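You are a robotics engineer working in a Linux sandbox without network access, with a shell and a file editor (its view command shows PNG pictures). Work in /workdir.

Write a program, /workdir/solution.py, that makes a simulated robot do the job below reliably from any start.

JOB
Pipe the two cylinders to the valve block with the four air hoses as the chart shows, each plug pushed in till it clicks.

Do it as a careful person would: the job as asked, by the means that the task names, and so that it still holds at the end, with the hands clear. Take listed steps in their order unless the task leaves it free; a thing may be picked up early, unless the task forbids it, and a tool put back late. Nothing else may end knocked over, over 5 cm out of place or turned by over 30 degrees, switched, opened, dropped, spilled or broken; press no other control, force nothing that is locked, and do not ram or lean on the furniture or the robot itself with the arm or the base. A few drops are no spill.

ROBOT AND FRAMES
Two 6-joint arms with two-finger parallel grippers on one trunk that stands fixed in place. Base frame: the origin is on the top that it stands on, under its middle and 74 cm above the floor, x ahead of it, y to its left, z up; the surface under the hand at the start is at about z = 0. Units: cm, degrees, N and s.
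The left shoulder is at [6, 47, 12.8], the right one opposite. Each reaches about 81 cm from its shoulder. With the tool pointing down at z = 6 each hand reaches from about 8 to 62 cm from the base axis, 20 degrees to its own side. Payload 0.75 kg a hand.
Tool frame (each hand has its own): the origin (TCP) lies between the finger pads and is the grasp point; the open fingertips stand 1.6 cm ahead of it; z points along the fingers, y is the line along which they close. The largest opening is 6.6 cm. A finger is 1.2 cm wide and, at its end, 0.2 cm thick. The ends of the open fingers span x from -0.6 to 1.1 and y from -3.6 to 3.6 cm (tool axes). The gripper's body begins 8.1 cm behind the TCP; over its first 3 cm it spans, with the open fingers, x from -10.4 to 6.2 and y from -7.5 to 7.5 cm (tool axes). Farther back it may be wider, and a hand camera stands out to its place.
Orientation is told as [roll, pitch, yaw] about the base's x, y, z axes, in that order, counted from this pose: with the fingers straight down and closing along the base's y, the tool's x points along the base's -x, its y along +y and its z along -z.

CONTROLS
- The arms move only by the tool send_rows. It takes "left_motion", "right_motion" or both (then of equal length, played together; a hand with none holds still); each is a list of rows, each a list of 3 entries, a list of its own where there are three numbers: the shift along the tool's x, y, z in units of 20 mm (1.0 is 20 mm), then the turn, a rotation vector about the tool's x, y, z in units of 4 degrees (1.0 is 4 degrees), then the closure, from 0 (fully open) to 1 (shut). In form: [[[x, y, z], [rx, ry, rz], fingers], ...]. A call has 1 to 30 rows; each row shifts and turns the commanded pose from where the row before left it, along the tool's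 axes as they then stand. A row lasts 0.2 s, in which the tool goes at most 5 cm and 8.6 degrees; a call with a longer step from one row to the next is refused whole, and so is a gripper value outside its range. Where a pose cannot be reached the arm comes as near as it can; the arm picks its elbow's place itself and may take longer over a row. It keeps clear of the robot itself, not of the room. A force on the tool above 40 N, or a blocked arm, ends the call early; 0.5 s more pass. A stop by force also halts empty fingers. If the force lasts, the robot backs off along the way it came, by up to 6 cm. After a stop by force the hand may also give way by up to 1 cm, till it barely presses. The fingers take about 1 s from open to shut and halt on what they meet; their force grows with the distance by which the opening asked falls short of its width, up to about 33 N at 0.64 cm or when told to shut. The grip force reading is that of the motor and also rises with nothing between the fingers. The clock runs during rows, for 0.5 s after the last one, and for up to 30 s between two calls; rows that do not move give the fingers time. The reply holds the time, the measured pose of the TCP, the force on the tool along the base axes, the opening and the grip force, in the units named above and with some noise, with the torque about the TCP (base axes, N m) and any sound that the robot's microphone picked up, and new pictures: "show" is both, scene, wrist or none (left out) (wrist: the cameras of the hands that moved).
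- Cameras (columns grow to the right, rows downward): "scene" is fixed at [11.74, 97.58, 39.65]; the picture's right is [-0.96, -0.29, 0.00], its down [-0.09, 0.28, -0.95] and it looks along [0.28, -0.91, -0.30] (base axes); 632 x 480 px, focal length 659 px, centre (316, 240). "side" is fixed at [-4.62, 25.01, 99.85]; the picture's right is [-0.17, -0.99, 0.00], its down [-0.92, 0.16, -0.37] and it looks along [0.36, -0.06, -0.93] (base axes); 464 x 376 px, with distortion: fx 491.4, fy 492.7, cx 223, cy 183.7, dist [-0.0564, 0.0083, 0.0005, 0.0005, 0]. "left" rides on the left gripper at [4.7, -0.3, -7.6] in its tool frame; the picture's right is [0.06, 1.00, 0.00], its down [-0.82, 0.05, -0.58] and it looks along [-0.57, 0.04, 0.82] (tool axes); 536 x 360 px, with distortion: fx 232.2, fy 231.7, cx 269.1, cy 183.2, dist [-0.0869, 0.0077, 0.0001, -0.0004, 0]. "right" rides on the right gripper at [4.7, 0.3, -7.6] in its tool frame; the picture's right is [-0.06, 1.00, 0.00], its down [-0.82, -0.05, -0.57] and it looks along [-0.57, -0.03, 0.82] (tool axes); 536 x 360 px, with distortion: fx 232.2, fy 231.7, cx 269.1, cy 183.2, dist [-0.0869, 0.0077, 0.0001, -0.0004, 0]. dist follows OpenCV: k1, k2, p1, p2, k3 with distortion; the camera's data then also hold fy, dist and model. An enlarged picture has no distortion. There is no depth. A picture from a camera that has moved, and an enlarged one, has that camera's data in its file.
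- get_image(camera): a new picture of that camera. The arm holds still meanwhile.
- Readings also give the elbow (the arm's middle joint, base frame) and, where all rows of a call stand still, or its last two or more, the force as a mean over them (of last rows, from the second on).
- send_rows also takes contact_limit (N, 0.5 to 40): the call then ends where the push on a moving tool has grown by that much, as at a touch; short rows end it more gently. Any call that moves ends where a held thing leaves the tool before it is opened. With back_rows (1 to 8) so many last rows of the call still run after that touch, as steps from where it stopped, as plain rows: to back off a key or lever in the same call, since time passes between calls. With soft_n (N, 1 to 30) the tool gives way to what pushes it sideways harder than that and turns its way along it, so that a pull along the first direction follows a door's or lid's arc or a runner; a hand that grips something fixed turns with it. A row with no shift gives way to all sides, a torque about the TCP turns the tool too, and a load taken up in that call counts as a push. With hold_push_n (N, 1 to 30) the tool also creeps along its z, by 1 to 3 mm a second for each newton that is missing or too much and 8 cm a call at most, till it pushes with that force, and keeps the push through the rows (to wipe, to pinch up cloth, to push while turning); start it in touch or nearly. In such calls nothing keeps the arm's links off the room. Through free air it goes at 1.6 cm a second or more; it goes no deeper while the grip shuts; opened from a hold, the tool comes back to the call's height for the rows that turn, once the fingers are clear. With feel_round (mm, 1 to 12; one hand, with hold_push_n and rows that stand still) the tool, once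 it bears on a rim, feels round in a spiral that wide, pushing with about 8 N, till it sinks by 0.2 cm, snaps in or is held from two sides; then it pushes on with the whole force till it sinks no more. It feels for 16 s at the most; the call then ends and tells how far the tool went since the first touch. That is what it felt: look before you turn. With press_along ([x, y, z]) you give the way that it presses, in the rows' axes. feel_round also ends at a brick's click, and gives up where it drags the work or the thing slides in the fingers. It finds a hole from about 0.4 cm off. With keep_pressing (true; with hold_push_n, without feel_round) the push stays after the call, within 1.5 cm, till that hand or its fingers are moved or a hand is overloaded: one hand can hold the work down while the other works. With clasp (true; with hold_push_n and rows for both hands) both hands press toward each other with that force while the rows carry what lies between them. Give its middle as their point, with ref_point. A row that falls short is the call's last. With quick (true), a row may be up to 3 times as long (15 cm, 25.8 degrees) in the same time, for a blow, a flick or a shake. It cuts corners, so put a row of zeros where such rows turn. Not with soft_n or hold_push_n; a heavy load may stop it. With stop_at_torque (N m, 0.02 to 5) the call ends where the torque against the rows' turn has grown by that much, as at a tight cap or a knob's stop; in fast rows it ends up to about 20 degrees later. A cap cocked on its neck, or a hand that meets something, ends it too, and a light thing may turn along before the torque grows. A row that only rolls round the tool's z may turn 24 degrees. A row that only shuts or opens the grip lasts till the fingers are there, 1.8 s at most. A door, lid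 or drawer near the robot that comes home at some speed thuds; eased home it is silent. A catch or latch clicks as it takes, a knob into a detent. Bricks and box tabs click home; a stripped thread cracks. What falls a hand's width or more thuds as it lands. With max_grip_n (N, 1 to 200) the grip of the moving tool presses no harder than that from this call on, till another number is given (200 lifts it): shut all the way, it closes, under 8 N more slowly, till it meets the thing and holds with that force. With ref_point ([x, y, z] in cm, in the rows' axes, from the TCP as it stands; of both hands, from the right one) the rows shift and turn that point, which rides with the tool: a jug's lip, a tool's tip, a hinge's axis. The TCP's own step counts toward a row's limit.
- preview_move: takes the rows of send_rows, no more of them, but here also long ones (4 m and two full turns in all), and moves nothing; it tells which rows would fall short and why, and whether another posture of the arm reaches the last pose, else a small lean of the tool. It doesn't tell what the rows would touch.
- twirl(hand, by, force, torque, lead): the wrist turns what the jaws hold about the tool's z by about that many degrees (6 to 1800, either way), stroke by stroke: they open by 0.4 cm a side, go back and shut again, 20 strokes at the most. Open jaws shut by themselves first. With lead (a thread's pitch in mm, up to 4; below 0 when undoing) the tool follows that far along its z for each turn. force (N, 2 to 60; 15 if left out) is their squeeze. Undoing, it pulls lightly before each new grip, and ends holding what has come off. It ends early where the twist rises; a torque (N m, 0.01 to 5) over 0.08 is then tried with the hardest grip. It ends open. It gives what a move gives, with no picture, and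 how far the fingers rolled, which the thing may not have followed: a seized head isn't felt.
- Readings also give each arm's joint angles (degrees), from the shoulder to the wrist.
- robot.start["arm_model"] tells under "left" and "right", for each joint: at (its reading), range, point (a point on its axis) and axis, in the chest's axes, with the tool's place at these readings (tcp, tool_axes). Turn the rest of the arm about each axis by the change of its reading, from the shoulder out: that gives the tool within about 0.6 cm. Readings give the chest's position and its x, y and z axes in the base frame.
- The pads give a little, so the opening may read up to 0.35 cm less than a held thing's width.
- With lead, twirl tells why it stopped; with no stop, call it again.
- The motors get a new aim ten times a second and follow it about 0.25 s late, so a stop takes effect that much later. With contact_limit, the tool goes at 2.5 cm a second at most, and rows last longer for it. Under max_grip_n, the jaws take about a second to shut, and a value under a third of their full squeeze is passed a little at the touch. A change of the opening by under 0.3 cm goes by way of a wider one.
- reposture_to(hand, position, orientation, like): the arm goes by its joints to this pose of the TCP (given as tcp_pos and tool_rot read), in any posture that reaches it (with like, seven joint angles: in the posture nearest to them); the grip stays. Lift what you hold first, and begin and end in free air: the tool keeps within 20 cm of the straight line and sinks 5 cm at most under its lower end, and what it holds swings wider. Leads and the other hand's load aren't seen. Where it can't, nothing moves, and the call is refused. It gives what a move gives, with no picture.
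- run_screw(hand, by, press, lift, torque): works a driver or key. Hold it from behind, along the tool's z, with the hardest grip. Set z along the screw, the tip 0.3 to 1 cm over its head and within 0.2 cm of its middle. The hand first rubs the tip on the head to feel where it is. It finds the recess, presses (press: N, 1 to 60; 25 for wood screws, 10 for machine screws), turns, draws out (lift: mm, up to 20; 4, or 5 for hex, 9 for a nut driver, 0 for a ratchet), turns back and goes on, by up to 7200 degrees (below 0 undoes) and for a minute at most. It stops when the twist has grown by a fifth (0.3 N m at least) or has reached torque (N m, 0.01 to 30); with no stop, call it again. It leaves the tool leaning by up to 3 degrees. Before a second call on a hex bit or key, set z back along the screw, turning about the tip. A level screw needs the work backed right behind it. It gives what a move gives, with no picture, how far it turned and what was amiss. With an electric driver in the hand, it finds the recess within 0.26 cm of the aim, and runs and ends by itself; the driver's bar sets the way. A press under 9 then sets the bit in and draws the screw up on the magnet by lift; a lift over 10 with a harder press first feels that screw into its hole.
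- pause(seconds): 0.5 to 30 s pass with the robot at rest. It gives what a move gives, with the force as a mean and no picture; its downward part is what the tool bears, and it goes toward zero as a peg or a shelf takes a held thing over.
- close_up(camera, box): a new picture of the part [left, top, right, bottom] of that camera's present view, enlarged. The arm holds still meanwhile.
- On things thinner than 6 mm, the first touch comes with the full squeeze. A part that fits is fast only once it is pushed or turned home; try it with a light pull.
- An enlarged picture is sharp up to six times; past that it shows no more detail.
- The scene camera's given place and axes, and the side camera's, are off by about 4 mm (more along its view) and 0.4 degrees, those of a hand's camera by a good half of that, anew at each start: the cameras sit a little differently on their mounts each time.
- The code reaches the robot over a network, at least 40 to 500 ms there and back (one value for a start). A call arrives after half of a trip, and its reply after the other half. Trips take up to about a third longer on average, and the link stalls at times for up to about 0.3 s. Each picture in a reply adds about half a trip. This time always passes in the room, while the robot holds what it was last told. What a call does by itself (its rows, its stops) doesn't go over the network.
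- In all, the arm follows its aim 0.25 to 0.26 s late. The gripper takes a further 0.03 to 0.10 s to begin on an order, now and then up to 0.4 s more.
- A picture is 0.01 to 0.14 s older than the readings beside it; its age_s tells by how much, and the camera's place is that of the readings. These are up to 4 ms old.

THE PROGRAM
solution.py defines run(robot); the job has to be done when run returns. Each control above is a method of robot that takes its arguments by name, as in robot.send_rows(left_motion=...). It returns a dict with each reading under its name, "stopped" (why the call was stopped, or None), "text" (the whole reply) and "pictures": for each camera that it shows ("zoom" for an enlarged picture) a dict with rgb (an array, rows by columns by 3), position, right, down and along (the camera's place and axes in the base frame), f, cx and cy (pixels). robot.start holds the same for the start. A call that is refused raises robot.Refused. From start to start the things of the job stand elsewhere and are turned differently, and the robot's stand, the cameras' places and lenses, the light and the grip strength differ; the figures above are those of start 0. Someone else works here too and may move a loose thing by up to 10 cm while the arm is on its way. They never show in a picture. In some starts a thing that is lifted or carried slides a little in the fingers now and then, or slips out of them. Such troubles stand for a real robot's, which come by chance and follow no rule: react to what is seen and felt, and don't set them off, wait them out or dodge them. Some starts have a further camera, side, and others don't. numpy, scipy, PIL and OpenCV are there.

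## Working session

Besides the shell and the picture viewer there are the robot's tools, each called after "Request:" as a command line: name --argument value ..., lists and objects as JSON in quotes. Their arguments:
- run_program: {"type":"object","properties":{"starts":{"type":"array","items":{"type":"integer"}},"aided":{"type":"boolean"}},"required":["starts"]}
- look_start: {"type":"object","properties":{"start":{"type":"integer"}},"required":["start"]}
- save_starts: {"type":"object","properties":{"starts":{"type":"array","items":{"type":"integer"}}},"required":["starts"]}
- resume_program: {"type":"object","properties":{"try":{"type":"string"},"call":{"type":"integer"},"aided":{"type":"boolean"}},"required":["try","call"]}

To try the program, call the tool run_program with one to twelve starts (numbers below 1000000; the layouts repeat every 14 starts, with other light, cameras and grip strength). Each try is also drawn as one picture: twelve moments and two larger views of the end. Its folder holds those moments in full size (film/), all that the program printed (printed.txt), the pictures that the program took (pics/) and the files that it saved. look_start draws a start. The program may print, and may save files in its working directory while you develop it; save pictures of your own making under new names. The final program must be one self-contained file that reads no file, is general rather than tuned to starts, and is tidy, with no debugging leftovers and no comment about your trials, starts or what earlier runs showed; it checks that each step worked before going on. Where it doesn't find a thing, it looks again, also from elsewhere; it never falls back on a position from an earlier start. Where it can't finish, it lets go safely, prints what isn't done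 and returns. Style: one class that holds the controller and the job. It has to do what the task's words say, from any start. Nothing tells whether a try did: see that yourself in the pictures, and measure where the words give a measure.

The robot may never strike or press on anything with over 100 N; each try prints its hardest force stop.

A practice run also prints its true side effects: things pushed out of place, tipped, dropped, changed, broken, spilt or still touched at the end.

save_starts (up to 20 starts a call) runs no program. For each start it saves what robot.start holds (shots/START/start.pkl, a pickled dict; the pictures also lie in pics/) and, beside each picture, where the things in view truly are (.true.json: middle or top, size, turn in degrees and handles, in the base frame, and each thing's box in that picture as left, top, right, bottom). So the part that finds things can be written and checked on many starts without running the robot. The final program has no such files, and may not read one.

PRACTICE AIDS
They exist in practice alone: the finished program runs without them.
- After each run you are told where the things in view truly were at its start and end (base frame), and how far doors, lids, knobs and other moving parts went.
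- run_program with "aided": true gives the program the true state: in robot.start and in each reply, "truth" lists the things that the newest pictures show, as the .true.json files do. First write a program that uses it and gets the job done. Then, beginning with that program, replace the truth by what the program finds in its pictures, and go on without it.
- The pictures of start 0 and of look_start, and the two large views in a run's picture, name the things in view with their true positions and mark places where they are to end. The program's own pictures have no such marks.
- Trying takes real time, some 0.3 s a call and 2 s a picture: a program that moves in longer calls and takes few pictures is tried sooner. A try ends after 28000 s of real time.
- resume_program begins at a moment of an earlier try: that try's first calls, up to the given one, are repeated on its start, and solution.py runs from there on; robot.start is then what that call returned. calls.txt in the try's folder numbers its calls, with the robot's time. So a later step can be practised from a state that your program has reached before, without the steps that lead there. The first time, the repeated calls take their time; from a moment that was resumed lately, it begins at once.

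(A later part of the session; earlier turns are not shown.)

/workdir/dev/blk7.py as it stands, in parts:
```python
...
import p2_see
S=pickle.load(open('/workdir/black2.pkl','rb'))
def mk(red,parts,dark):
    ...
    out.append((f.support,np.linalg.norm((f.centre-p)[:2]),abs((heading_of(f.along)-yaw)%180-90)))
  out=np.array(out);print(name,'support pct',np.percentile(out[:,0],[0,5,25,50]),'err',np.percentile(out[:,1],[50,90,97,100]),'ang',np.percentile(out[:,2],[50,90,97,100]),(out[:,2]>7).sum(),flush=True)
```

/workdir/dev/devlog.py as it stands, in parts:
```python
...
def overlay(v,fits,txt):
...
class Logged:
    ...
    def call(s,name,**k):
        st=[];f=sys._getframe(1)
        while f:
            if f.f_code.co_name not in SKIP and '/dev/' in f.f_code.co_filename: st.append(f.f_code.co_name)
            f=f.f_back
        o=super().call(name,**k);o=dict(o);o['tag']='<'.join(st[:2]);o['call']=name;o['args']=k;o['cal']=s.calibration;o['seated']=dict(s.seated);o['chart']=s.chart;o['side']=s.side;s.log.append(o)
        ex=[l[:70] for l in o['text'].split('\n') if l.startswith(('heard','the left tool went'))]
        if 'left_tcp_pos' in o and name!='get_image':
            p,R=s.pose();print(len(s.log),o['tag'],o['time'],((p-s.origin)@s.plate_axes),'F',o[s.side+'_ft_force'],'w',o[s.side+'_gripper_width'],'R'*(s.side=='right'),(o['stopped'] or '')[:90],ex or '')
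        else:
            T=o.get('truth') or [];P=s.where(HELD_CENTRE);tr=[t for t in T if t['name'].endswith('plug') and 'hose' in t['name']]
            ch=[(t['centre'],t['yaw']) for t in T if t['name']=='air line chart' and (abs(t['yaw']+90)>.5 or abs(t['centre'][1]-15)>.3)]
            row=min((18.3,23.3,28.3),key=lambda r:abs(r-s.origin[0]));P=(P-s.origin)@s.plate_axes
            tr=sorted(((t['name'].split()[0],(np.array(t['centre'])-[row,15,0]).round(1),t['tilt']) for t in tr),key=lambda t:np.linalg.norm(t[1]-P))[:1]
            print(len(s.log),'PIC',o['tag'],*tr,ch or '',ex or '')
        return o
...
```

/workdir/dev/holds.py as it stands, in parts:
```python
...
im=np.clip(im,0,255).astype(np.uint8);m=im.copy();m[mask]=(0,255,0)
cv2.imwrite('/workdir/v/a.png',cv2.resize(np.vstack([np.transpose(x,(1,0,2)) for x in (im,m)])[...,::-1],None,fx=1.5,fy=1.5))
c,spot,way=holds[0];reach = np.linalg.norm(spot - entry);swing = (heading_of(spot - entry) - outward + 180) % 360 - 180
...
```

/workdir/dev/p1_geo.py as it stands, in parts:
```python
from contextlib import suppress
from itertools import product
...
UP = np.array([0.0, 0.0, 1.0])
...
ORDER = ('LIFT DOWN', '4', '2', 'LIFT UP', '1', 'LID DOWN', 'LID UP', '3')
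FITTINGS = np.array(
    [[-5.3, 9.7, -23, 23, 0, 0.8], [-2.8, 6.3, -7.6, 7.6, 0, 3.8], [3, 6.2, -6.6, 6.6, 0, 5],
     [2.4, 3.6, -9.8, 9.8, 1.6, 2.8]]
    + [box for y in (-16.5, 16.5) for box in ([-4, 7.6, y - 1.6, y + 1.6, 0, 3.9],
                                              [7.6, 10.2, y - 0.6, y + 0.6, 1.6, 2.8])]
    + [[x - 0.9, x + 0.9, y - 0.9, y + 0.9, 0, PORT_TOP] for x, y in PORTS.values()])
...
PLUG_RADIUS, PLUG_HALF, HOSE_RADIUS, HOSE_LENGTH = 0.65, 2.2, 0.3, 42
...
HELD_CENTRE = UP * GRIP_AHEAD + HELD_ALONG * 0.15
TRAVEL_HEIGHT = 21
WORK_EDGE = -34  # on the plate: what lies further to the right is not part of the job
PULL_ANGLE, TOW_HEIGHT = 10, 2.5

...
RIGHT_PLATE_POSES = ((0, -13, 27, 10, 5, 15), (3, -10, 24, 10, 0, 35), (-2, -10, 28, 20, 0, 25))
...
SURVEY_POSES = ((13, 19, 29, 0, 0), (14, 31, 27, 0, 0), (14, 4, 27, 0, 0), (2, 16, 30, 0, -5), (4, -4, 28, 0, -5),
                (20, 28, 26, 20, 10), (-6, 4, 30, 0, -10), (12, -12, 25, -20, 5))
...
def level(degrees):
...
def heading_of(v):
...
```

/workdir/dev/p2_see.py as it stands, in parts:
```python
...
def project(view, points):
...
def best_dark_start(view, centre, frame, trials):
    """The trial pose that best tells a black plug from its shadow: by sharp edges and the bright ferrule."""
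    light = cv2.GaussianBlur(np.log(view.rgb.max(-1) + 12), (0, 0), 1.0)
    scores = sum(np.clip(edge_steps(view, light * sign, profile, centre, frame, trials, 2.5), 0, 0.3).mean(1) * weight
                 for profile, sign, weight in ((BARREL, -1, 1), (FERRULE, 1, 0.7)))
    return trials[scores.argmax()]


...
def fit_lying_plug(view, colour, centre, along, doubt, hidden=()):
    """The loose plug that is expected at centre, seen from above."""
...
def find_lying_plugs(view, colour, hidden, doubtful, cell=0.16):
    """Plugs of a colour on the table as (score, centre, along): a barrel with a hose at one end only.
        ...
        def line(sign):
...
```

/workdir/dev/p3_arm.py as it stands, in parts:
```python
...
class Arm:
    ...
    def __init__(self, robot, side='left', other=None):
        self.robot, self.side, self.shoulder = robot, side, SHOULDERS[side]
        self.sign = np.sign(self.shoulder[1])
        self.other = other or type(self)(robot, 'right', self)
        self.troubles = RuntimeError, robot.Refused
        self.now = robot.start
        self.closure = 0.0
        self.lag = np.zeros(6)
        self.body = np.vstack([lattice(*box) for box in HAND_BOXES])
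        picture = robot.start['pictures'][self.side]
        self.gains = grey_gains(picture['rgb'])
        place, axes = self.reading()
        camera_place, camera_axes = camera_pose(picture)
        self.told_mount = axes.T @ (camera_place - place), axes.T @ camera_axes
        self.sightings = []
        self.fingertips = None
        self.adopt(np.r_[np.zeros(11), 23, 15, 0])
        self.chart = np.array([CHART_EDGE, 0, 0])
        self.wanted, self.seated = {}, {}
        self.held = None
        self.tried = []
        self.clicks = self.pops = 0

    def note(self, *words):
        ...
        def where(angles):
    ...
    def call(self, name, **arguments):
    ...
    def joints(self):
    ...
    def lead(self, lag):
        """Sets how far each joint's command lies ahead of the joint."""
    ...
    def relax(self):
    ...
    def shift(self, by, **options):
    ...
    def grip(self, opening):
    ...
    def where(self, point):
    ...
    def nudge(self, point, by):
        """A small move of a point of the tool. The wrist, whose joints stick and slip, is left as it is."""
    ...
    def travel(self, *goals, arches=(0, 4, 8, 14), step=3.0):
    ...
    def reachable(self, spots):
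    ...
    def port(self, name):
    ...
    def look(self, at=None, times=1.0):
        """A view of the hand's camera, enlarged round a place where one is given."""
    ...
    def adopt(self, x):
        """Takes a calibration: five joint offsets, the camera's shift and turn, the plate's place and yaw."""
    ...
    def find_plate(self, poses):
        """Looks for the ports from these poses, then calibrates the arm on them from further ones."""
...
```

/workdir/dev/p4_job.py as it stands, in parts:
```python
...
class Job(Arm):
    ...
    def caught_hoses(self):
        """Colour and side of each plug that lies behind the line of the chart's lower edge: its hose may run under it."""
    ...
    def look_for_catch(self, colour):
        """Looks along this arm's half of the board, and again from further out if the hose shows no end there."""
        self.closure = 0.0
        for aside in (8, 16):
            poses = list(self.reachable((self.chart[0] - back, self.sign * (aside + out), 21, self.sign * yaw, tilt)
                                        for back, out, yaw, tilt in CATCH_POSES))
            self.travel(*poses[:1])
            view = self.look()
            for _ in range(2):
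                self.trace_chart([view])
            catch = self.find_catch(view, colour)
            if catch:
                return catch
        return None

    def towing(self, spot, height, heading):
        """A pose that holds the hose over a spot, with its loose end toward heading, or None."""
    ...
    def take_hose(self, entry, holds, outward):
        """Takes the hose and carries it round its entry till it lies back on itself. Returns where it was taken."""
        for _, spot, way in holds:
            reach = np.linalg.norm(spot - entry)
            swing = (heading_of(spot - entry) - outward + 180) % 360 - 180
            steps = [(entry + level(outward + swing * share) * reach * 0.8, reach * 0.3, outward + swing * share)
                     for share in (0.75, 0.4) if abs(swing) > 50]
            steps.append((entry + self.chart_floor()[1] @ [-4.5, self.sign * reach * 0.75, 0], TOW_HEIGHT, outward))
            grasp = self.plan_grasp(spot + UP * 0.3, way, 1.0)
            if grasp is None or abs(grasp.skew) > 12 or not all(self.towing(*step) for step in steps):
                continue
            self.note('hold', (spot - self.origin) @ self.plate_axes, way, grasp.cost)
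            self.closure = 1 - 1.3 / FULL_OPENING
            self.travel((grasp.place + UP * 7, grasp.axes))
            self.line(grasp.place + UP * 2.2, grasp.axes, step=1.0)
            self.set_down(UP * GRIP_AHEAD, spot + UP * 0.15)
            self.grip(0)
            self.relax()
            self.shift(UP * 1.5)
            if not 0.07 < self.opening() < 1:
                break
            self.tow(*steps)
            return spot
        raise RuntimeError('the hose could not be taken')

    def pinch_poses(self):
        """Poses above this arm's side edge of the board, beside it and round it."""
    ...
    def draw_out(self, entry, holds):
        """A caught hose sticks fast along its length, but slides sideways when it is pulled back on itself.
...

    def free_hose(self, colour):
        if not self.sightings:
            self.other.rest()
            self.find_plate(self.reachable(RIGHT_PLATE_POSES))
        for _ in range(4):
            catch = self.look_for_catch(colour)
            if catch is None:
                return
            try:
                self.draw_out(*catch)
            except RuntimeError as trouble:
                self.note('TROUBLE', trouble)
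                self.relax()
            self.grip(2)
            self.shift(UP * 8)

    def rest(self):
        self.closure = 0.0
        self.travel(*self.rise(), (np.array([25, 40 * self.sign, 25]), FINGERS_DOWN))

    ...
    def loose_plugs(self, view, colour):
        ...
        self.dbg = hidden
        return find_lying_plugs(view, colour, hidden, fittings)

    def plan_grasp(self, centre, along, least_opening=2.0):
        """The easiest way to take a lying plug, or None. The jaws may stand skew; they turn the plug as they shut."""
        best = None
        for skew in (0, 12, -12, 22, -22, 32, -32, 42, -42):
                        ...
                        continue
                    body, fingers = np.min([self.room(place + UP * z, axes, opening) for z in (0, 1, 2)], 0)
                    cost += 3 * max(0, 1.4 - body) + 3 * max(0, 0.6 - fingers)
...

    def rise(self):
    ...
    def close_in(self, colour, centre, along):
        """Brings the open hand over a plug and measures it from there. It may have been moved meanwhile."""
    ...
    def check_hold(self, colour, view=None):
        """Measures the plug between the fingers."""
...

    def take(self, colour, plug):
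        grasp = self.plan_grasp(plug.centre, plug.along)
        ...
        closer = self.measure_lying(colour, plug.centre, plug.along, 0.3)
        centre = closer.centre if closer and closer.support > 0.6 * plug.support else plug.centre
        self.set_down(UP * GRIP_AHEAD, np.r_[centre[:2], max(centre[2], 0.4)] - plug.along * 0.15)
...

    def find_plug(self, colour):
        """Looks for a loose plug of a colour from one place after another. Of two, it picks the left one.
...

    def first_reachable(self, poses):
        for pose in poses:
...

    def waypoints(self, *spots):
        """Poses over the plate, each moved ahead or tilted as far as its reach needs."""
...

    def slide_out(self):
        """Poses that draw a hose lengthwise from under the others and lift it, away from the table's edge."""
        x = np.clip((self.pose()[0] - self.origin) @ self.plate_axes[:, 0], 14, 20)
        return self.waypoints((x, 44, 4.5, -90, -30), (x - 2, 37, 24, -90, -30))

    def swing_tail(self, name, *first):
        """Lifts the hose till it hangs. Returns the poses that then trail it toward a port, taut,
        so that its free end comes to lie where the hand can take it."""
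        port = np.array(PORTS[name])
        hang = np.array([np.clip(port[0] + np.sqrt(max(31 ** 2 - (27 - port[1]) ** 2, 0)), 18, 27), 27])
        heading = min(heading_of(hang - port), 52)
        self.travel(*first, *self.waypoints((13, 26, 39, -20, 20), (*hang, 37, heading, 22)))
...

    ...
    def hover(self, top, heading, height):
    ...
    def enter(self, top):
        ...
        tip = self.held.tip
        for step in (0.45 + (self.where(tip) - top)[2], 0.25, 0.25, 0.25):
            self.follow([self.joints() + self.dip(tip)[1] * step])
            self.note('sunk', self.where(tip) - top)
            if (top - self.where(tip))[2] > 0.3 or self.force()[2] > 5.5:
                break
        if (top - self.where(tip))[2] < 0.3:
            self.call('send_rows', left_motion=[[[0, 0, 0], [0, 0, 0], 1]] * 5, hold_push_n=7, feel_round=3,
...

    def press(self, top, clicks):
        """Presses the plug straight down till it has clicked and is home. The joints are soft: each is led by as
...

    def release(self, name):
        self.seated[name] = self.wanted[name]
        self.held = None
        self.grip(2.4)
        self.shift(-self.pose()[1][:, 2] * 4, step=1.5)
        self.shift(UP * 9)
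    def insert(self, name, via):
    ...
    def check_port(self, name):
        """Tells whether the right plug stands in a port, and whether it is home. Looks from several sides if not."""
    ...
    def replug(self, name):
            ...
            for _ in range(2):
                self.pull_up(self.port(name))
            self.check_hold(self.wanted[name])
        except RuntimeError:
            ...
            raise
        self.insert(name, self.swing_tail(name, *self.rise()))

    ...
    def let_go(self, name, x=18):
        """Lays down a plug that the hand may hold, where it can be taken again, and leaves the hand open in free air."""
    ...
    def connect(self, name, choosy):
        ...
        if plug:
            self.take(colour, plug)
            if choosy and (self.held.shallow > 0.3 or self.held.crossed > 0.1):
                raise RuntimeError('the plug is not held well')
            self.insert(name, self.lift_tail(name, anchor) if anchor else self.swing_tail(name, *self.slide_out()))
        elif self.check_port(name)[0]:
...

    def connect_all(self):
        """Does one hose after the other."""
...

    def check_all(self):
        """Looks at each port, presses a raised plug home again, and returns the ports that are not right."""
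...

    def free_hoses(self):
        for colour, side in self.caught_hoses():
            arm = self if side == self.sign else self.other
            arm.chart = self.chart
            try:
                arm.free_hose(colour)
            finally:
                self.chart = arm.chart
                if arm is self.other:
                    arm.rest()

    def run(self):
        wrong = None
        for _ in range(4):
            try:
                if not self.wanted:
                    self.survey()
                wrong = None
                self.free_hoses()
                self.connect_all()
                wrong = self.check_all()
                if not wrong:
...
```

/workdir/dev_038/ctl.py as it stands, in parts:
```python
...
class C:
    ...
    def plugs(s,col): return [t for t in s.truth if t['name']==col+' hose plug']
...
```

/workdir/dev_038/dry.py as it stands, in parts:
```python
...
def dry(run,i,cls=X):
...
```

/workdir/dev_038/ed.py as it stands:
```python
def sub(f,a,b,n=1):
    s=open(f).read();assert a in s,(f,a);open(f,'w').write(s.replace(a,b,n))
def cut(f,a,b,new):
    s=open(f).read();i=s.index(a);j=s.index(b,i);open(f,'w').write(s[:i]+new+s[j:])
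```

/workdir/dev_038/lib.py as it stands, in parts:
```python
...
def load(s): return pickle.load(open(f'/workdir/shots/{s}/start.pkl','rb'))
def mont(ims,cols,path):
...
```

```bash
cd /workdir/dev; sed -i 's/np.log(view.rgb.max(-1) + 12), (0, 0), 1.0)/np.log(view.rgb.mean(-1) + 12), (0, 0), 1.0)/' p2_see.py; cat > blk4.py <<'EOF'
from off2 import *
S=pickle.load(open('/workdir/black2.pkl','rb'));out=[];ims=[]
for d,p,c,w,doubt in S:
    if np.linalg.norm((c-p)[:2])>1.3: continue
    yaw=min(d['truth'],key=lambda t:np.linalg.norm(t[1]-p))[2]
    hulls=[cv2.convexHull(project(d['view'],f[:12]).astype(np.float32)) for f in d['fingers']]
    f=fit_lying_plug(d['view'],'black',c,w,doubt,hulls)
    out.append((f.support,np.linalg.norm((f.centre-p)[:2]),abs((heading_of(f.along)-yaw)%180-90)))
    im=overlay(d['view'],[f],'')[40:340,143:393].copy();cv2.putText(im,f"{d['run'][9:]} {d['i']} {np.array(out[-1])}",(3,15),0,.45,(255,0,255),2);ims.append(im)
out=np.array(out);print(len(out),'support pct',np.percentile(out[:,0],[0,5,25,50]),'err',np.percentile(out[:,1],[50,90,100]),'ang',np.percentile(abs(out[:,2]),[50,90,100]),(out[:,2]>7).sum())
mont([ims[k] for k in np.argsort(-out[:,2])[:14]],7,'/workdir/v/a.png')
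EOF
python blk4.py
```

```text
130 support pct [0.16 0.22 0.35 0.52] err [0.09 0.17 0.5 ] ang [ 0.85  8.38 76.61] 15
```

View /workdir/v/a.png

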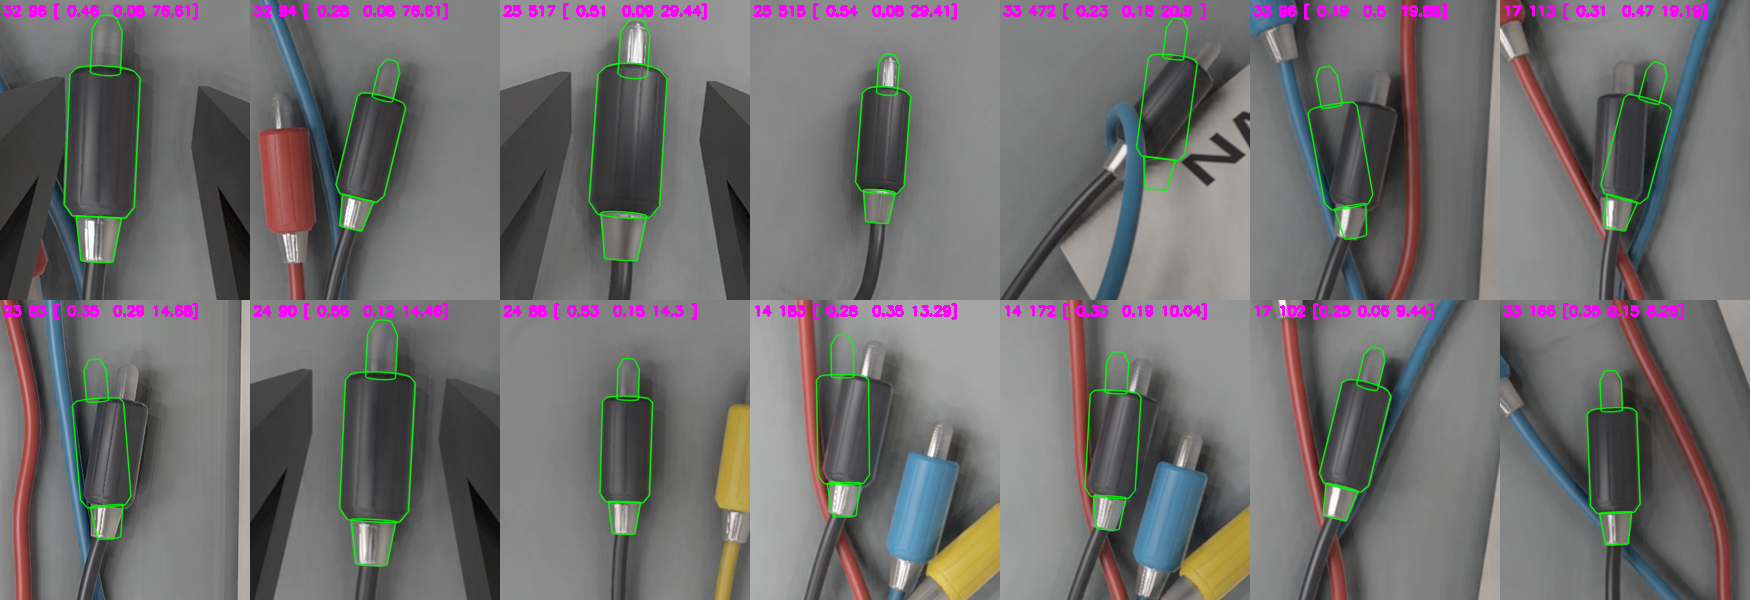

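```bash
cd /workdir/dev; python - <<'EOF'
import glob,re
rows=[]
for f in sorted(glob.glob('/workdir/runs/03[5-9]*/trace.txt')):
    if '037_start26' in f: continue
    L=open(f).read().split('\n')
    for k,l in enumerate(L):
        if 'PIC measure_lying<take' in l and 'clutter' in L[k+1]:
            b=float(L[k+1].split('clutter [')[1].split()[0])
            res=''
            for m in L[k+2:k+16]:
                if '> held' in m: res+=m[m.index('sh'):]
                if 'TROUBLE' in m: res+=m[13:50]
                if 'pop' in m: res+=' POP'
                if 'connect' in m and 'take<' not in m: break
            rows.append((b,f[14:25],l.split()[0],res))
rows.sort(reverse=True)
print(len(rows))
for r in rows[:22]: print(r)
EOF
```

```text
Traceback (most recent call last):
  File "<stdin>", line 11, in <module>
ValueError: substring not found
```

```bash
cd /workdir/dev; python - <<'EOF'
import glob,re
rows=[]
for f in sorted(glob.glob('/workdir/runs/03[5-9]*/trace.txt')):
    if '037_start26' in f: continue
    L=open(f).read().split('\n')
    for k,l in enumerate(L):
        if 'PIC measure_lying<take' in l and 'clutter' in L[k+1]:
            b=float(L[k+1].split('clutter [')[1].split()[0])
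            res=''
            for m in L[k+2:k+16]:
                if '> held' in m: res+=m[-16:]
                if 'TROUBLE' in m: res+=m[13:50]
                if 'pop' in m: res+=' POP'
                if 'connect' in m and 'take<' not in m: break
            rows.append((b,f[14:25],l.split()[0],res))
rows.sort(reverse=True)
print(len(rows))
for r in rows[:22]: print(r)
EOF
```

```text
184
(0.39, '036_start17', '127', '7] 57.5 1.7 0.56')
(0.34, '039_start33', '188', ' the plug is not between the fingers')
(0.22, '037_start18', '109', 'sh [-0.02  0.  ] the plug has slipped in the fingers')
(0.2, '036_start14', '352', '] 58.2 -0.3 0.64')
(0.17, '039_start24', '228', 'sh [-0.01  0.  ]')
(0.17, '036_start18', '406', ' the plug is not between the fingers')
(0.16, '036_start20', '116', ' ] 57.3 0.2 0.52')
(0.15, '039_start28', '323', ' POPsh [-0.01  0.27] the plug is not held well')
(0.15, '037_start23', '311', '7 sh [0.1  0.12] the plug is not held well POP')
(0.1, '036_start20', '259', '2] 58.9 0.1 0.58')
(0.1, '036_start15', '170', '] 56.3 -0.1 0.39')
(0.09, '036_start16', '139', '33] 57.7 0.2 0.5')
(0.07, '039_start32', '230', '4 sh [0.05 0.  ]')
(0.07, '039_start27', '159', '5 sh [0.15 0.  ]')
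(0.07, '039_start25', '303', '4 sh [0.38 0.  ] the plug has slipped in the fingers')
(0.06, '036_start18', '223', '] 60.4 -0.5 0.43')
(0.06, '036_start18', '186', ' stopped in row 3 (left hand): the he')
(0.06, '036_start14', '230', '] 57.5 -1.7 0.58')
(0.04, '039_start26', '64', 'sh [-0.05  0.  ]')
(0.02, '036_start18', '133', '9] 60.2 0.1 0.41')
(0.01, '037_start20', '67', 'sh [-0.06  0.  ]')
(0.0, '039_start33', '62', 'sh [-0.02  0.  ]')
```

```bash
cd /workdir/dev; cat > /tmp/e4.py <<'EOF'
from ed import *
J='p4_job.py';A='p3_arm.py';G='p1_geo.py'
sub(J,"for share in (0.75, 0.4) if abs(swing) > 50]","for share in (0.75, 0.6, 0.4) if abs(swing) > 50]")
sub(J,"not all(self.towing(*step) for step in steps):","not all(self.towing(*step) for step in steps[-2:]):")
cut(J,"    def free_hose(","    def rest(",'''    def free_hose(self, colour):
        """Tells whether the hose lies free."""
        if not self.sightings:
            self.other.rest()
            self.find_plate(self.reachable(RIGHT_PLATE_POSES))
        for _ in range(4):
            catch = self.look_for_catch(colour)
            if catch is None:
                return True
            try:
                self.draw_out(*catch)
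            except self.troubles as trouble:
                self.note('TROUBLE', trouble)
                self.relax()
            self.grip(2)
            self.shift(UP * 8)
        return self.look_for_catch(colour) is None

''')
cut(J,"    def free_hoses(","    def run(",'''    def free_hoses(self):
        """Returns the colours of the hoses that stay caught."""
        stuck = []
        for colour, side in self.caught_hoses():
            arm = self if side == self.sign else self.other
            arm.chart = self.chart
            try:
                if not arm.free_hose(colour):
                    stuck.append(colour)
            finally:
                self.chart = arm.chart
                if arm is self.other:
                    arm.rest()
        return stuck

''')
sub(J,"""                self.free_hoses()
                self.connect_all()
""","""                self.connect_all(self.free_hoses())
""")
sub(J,"""        return find_lying_plugs(view, colour, hidden, fittings)
""","""        plugs = []
        for score, centre, along in find_lying_plugs(view, colour, hidden, fittings):
            raised = centre + (view.place - centre) * FITTINGS[0, 5] / (view.place - centre)[2]
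            spot = ((raised - self.origin) @ self.plate_axes)[:2]
            on_plate = (spot > FITTINGS[0, 0:4:2] - 1).all() and (spot < FITTINGS[0, 1:4:2] + 1).all()
            plugs.append((score, raised if on_plate else centre, along))
        return plugs
""")
sub(J,"for z in (0, 1, 2)], 0)","for z in (0.3, 1.2, 2.1)], 0)")
sub(J,"    def take(self, colour, plug):","    def take(self, colour, plug, choosy):")
sub(J,"""        centre = closer.centre if closer""","""        if choosy and closer and closer.beside > 0.12:
            raise RuntimeError('another hose lies between the fingers')
        centre = closer.centre if closer""")
sub(J,"""        self.grip(0)
        self.shift(UP * 7)
        self.check_hold(colour)
""","""        self.grip(0)
        self.shift(UP * 7)
        self.check_hold(colour)
        if self.pops or choosy and self.held.crossed > 0.1:
            self.shift(UP * -6)
            self.grip(4)
            raise RuntimeError('another hose was taken along')
        if choosy and self.held.shallow > 0.3:
            raise RuntimeError('the plug is not held well')
""")
sub(J,"""            self.take(colour, plug)
            if choosy and (self.held.shallow > 0.3 or self.held.crossed > 0.1):
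                raise RuntimeError('the plug is not held well')
""","""            self.take(colour, plug, choosy)
""")
cut(J,"    def find_plug(","    def first_reachable(",'''    def sighted_plugs(self, colour):
        """Loose plugs of a colour that the hand can take, as seen from one place after another. A hose is best
        begun at its left end, away from the finished loops. A plug that was twice tried in vain is passed over."""
        anchors = [self.port(name) for name in self.seated if self.seated[name] == colour]
        awkward = []
        for pose in self.reachable(SURVEY_POSES):
            self.closure = 0.0
            self.travel(*self.rise(), pose)
            handy = []
            for score, centre, along in self.loose_plugs(self.look(), colour)[:4]:
                x, y, _ = (centre - self.origin) @ self.plate_axes
                tries = sum(np.linalg.norm(centre - spot) < 1.2 for spot in self.tried)
                tethered = all(np.linalg.norm(centre - anchor) < HOSE_LENGTH for anchor in anchors)
                grasp = score > 0.7 and y > WORK_EDGE and tries < 2 and tethered and self.plan_grasp(centre, along)
                if score > 0.62: self.note('plug', round(score, 2), np.array([x, y, _]), round(heading_of(along)), tries, grasp and round(grasp.cost, 1))
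                if grasp:
                    rank = min(score, 1.05) + 0.003 * y - 0.02 * grasp.cost - 0.2 * tries
                    (handy if anchors or y > LOOPS_EDGE else awkward).append((rank, centre, along))
            yield from sorted(handy, key=lambda plug: plug[0])[-1:]
        yield from sorted(awkward, key=lambda plug: plug[0])[-1:]

    def find_plug(self, colour):
        for _, centre, along in self.sighted_plugs(colour):
            self.tried.append(centre)
            plug = self.close_in(colour, centre, along)
            if plug:
                return plug
        self.tried.clear()
        return None

''')
sub(G,"WORK_EDGE = -34  # on the plate: what lies further to the right is not part of the job\n","# On the plate: what lies right of WORK_EDGE is not part of the job; finished loops hang right of LOOPS_EDGE.\nWORK_EDGE, LOOPS_EDGE = -34, 9\n")
cut(J,"    def slide_out(","    def swing_tail(",'''    def slide_out(self):
        """Poses that draw a hose from under the others and lift it: lengthwise to the left, though not over the
        table's edge, or else forward from under the finished loops."""
        place, axes = self.pose()
        x, y, _ = (place - self.origin) @ self.plate_axes
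        if y < LOOPS_EDGE:
            return [pose for z in (10, 24) for pose in self.first_reachable(
                (self.on_plate(ahead, y, z), axes) for ahead in (23, 21, 19, x))]
        return self.waypoints((np.clip(x, 14, 20), 44, 4.5, -90, -30), (np.clip(x, 14, 20) - 2, 37, 24, -90, -30))

''')
sub(J,"""        hang = np.array([np.clip(port[0] + np.sqrt(max(31 ** 2 - (27 - port[1]) ** 2, 0)), 18, 27), 27])
""","""        aside = max(27 - port[1], 14)
        hang = np.array([np.clip(port[0] + np.sqrt(max(31 ** 2 - aside ** 2, 0)), 18, 27), port[1] + aside])
""")
cut(J,"    def connect_all(","    def check_all(",'''    def connect_all(self, stuck):
        """Does one hose after the other, and goes back to any that was heard to come out again."""
        colours = [self.wanted[name] for name in ORDER]
        names = sorted(ORDER, key=lambda name: colours.index(self.wanted[name]))
        attempts = Counter(dict.fromkeys(stuck, ATTEMPTS))
        while True:
            if self.pops:
                self.pops = 0
                self.seated = {name: colour for name, colour in self.seated.items() if self.check_port(name)[0]}
            name = next((name for name in names if name not in self.seated and attempts[self.wanted[name]] < ATTEMPTS), None)
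            if name is None:
                return
            attempts[self.wanted[name]] += 1
            try:
                self.connect(name, attempts[self.wanted[name]] < 6)
            except self.troubles as trouble:
                self.note('TROUBLE', trouble)
                self.let_go(name, (18, 14, 21)[attempts[self.wanted[name]] % 3])

''')
sub(G,"TRAVEL_HEIGHT = 21\n","TRAVEL_HEIGHT = 21\nATTEMPTS = 9\n")
sub(G,"from contextlib","from collections import Counter\nfrom contextlib")
sub(J,"""        self.insert(name, self.swing_tail(name, *self.rise()))""","""        self.pops = 0
        self.insert(name, self.swing_tail(name, *self.rise()))""")
sub(J,"""        self.seated[name] = self.wanted[name]
        self.held = None
        self.grip(2.4)""","""        self.seated[name] = self.wanted[name]
        self.held = None
        self.tried.clear()
        self.grip(2.4)""")
sub('devlog.py',"        o=super().call(name,**k);","        if len(s.log)>s.MAXC: raise KeyboardInterrupt\n        o=super().call(name,**k);")
sub('devlog.py',"    MAXT=8\n","    MAXT=8;MAXC=750\n")
EOF
PYTHONPATH=. python /tmp/e4.py; python -c "import devlog"; awk '/^15[7-9] /,/^254 /' ../runs/039_start33/trace.txt | grep -v "press\|push\|check_port\|> check" | sed -n '20,200p' | cut -c1-135 | tail -42
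```

```text
218 find_plug<connect 374.8 [13.68  3.59 26.66] F [-3.4, 4.6, -3.3] w 6.59   
219 PIC find_plug<connect ('black', array([22. , 10.5,  0.7]), 90)  
    > plug 0.94 [22.01 10.74] 80 2 False
    > plug 0.61 [6.46 5.97] 80 0 False
220 find_plug<connect 377.6 [ 2.03 15.95 30.2 ] F [3.3, -2.8, 2.6] w 6.59   
221 PIC find_plug<connect ('yellow', array([13.8, 28. ,  0.6]), 90)  
    > plug 0.64 [21.64 10.51] 112 2 False
    > plug 0.5 [1.08 7.68] -176 0 False
222 find_plug<connect 380.8 [ 3.95 -3.88 27.24] F [-2.8, 5.5, -3.1] w 6.59   
223 PIC find_plug<connect ('black', array([  5.6, -16.6,   5.9]), 3)  
    > plug 0.74 [22.27 10.21] 64 2 False
    > plug 0.71 [  8.88 -36.75] -24 0 False
    > plug 0.67 [ -4.57 -36.34] 112 0 False
    > plug 0.55 [  2.49 -37.25] -160 0 False
224 find_plug<connect 385.0 [19.47 27.93 25.71] F [-4.6, 0.4, -2.1] w 6.59   
225 PIC find_plug<connect ('red', array([21.4, 26.2,  0.7]), 90)  
    > plug 0.61 [35.28 41.52] -176 0 False
    > plug 0.59 [22.55 11.07] -72 1 False
    > plug 0.51 [ 7.82 55.94] -144 0 False
226 find_plug<connect 388.9 [-5.78  4.16 29.42] F [-1.4, 3.7, -2.9] w 6.59   
227 PIC find_plug<connect ('black', array([  5.6, -16.6,   5.9]), 3)  
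    > plug 0.86 [-21.6   35.98] -168 0 False
    > plug 0.79 [-19.78  22.75] 120 0 False
    > plug 0.78 [22.02 10.82] 88 2 False
    > plug 0.65 [-14.99  40.01] -96 0 False
    > entry LIFT DOWN (0.7430672543025115, -30)
240 take_standing<replug 413.1 [  1.88 -14.44  18.1 ] F [-0.3, -0.7, 1.1] w 2.43   
241 take_standing<replug 415.3 [  1.81 -14.37   8.85] F [-0.3, -0.2, 1.8] w 2.43   
242 take_standing<replug 416.8 [  4.64 -15.96   6.8 ] F [0.0, 4.1, 1.3] w 2.43   
243 take_standing<replug 418.0 [  4.63 -16.01   6.81] F [-2.6, 6.1, 3.3] w 1.19   
244 lead<relax 419.0 [  4.64 -16.01   6.81] F [0.2, 2.1, -0.4] w 1.19   
245 PIC check_hold<take_standing ('black', array([  5.6, -16.5,   5.9]), 1)  
    > held [-0.01  0.08  0.36] 60.0 -0.9 0.46 sh [0.32 0.03]
246 pull_up<replug 420.8 [  4.62 -15.97   6.8 ] F [3.3, -11.0, -9.7] w 1.19   
247 pull_up<replug 421.7 [  4.41 -15.8    7.01] F [4.3, -14.6, -15.8] w 1.19   
248 pull_up<replug 422.7 [  4.38 -15.78   7.07] F [5.5, -19.4, -18.4] w 1.19   
249 pull_up<replug 423.9 [  4.32 -15.71   7.07] F [6.1, -28.6, -18.5] w 1.19   
250 pull_up<replug 425.1 [  4.26 -15.69   7.1 ] F [0.3, -0.6, -0.4] w 1.19  stopped in row 1 (left hand): the force on the tool passed 
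251 lead<relax 426.1 [  4.26 -15.69   7.1 ] F [1.4, -1.8, -0.9] w 1.19   
252 release<replug 427.3 [  4.26 -15.7    7.11] F [-0.8, 0.6, 0.4] w 2.34   
253 release<replug 428.6 [  1.14 -14.08   8.75] F [1.2, -4.7, -2.9] w 2.34   
254 release<replug 430.1 [  1.19 -13.97  17.59] F [-0.6, -0.9, -2.1] w 2.34   
```

```bash
cd /workdir/dev; cat > /tmp/e5.py <<'EOF'
from ed import *
J='p4_job.py'
cut(J,"    def press(","    def release(",'''    def bear(self, start, push):
        """Bears straight down on the held plug with a force, or pulls it up. The joints are soft: each is led by
        as much as its share of the load bends it, and only the shoulder moves on from the posture start."""
        shoulder = np.eye(6)[1]
        heights = [(place + axes @ self.held.tip)[2] for place, axes in map(self.forward, [start, *(start + np.eye(6) / 10)])]
        levers = (heights[0] - np.array(heights[1:])) / np.radians(10)
        self.lead((start - self.joints()) * (1 - shoulder) + np.sign(push) * JOINT_PLAY * shoulder
                  + push * levers / JOINT_STIFFNESS)

    def depth(self, top):
        return (top - self.where(self.held.tip))[2]

    def press(self, top, clicks):
        """Presses the plug till it has clicked and is home."""
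        start, since_click = self.joints(), 0
        for push in (8, 12, 15, 18, 20, 22, 24):
            clicked = self.clicks > clicks
            if self.depth(top) > (0.93 if clicked else 1.3) or since_click > 1:
                break
            self.bear(start, push)
            since_click += clicked and push > 8
            self.note('push', push, self.where(self.held.tip) - top, self.joints() - start, clicked)

    def pull_up(self, top):
        start = self.joints()
        for pull in (8, 14, 19, 24):
            if self.depth(top) > 0.3:
                self.bear(start, -pull)
        self.relax()
        if self.depth(top) > 0.3:
            raise RuntimeError('the plug does not come out')
        for _ in range(2):
            self.nudge(self.held.tip, UP * np.clip(self.depth(top) + 1.4, 0, 1.2))

''')
sub(J,"""            for _ in range(2):
                self.pull_up(self.port(name))
""","""            self.pull_up(self.port(name))
""")
sub(J,"if (top - self.where(tip))[2] > 0.3 or","if self.depth(top) > 0.3 or")
sub(J,"if (top - self.where(tip))[2] < 0.3:","if self.depth(top) < 0.3:")
sub(J,"for step in (0.45 + (self.where(tip) - top)[2], 0.25","for step in (0.45 - self.depth(top), 0.25")
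EOF
PYTHONPATH=. python /tmp/e5.py; cat > drytest.py <<'EOF'
from dry import *
a=dry('039_start23',44);a.wanted=dict(zip(PORTS,('blue','yellow','red','black','blue','red','black','yellow')))
a.held=SimpleNamespace(centre=HELD_CENTRE, along=HELD_ALONG, tip=HELD_CENTRE + HELD_ALONG * PLUG_HALF)
top=a.port('2');a.travel(a.hover(top,-20,-0.4));a.press(top,a.clicks+100);a.line(*a.hover(top,-20,-0.9));a.pull_up(top)
for row in (18.3,23.3,28.3):
  a.adopt(np.r_[np.zeros(11),row,15,0])
  for y in (-20,-8,2):
    for h in (-90,-60,-120):
      g=a.plan_grasp(a.on_plate(15,y,.65),level(h))
      if g is None: print(row,y,h,None);continue
      a.pose=lambda:(g.place+UP*6,g.axes);print(row,y,h,[(p-a.origin).round() for p,_ in a.slide_out()]);del a.pose
EOF
python drytest.py | cut -c1-130
```

```text
1 <module> 82.2 [-1.08  2.36  6.73] F [-0.4, 0.3, 0.3] w 6.6   ['heard: snap']
2 lead<bear 82.4 [-1.16  2.75  5.98] F [-0.4, 0.3, 0.3] w 6.6   ['heard: snap']
    > push 8 [-0.25  0.67 -1.6 ] [-0.12  0.76  0.28  0.69 -0.42  0.  ] False
3 <module> 82.6 [-0.88  1.71  7.5 ] F [-0.4, 0.3, 0.3] w 6.6   ['heard: snap']
4 lead<relax 82.8 [-0.77  1.53  7.93] F [-0.4, 0.3, 0.3] w 6.6   ['heard: snap']
5 pull_up<<module> 83.0 [-0.77  1.55  9.5 ] F [-0.4, 0.3, 0.3] w 6.6   ['heard: snap']
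6 pull_up<<module> 83.2 [-0.77  1.55  9.5 ] F [-0.4, 0.3, 0.3] w 6.6   ['heard: snap']
18.3 -20 -90 [array([ 23., -19.,  10.]), array([ 21., -19.,  24.])]
18.3 -20 -60 [array([ 14., -19.,  10.])]
18.3 -20 -120 [array([ 21., -19.,  10.])]
18.3 -8 -90 [array([23., -7., 10.]), array([23., -7., 24.])]
18.3 -8 -60 [array([23., -7., 10.]), array([23., -7., 24.])]
18.3 -8 -120 [array([21., -7., 10.]), array([23., -7., 24.])]
18.3 2 -90 [array([23.,  3., 10.]), array([23.,  3., 24.])]
18.3 2 -60 [array([23.,  3., 10.]), array([23.,  3., 24.])]
18.3 2 -120 [array([21.,  3., 10.]), array([23.,  3., 24.])]
23.3 -20 -90 [array([ 23., -19.,  10.]), array([ 15., -19.,  24.])]
23.3 -20 -60 [array([ 23., -19.,  10.])]
23.3 -20 -120 [array([ 15., -19.,  10.])]
23.3 -8 -90 [array([23., -7., 10.]), array([23., -7., 24.])]
23.3 -8 -60 [array([23., -7., 10.]), array([23., -7., 24.])]
23.3 -8 -120 [array([21., -7., 10.]), array([19., -7., 24.])]
23.3 2 -90 [array([23.,  3., 10.]), array([23.,  3., 24.])]
23.3 2 -60 [array([23.,  3., 10.]), array([23.,  3., 24.])]
23.3 2 -120 [array([21.,  3., 10.]), array([23.,  3., 24.])]
28.3 -20 -90 [array([ 19., -19.,  10.])]
28.3 -20 -60 [array([ 21., -19.,  10.])]
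28.3 -20 -120 [array([ 15., -19.,  10.])]
28.3 -8 -90 [array([23., -7., 10.]), array([21., -7., 24.])]
28.3 -8 -60 [array([23., -7., 10.]), array([23., -7., 24.])]
28.3 -8 -120 [array([21., -7., 10.]), array([15., -7., 24.])]
28.3 2 -90 [array([23.,  3., 10.]), array([23.,  3., 24.])]
28.3 2 -60 [array([23.,  3., 10.]), array([23.,  3., 24.])]
28.3 2 -120 [array([21.,  3., 10.]), array([21.,  3., 24.])]
```

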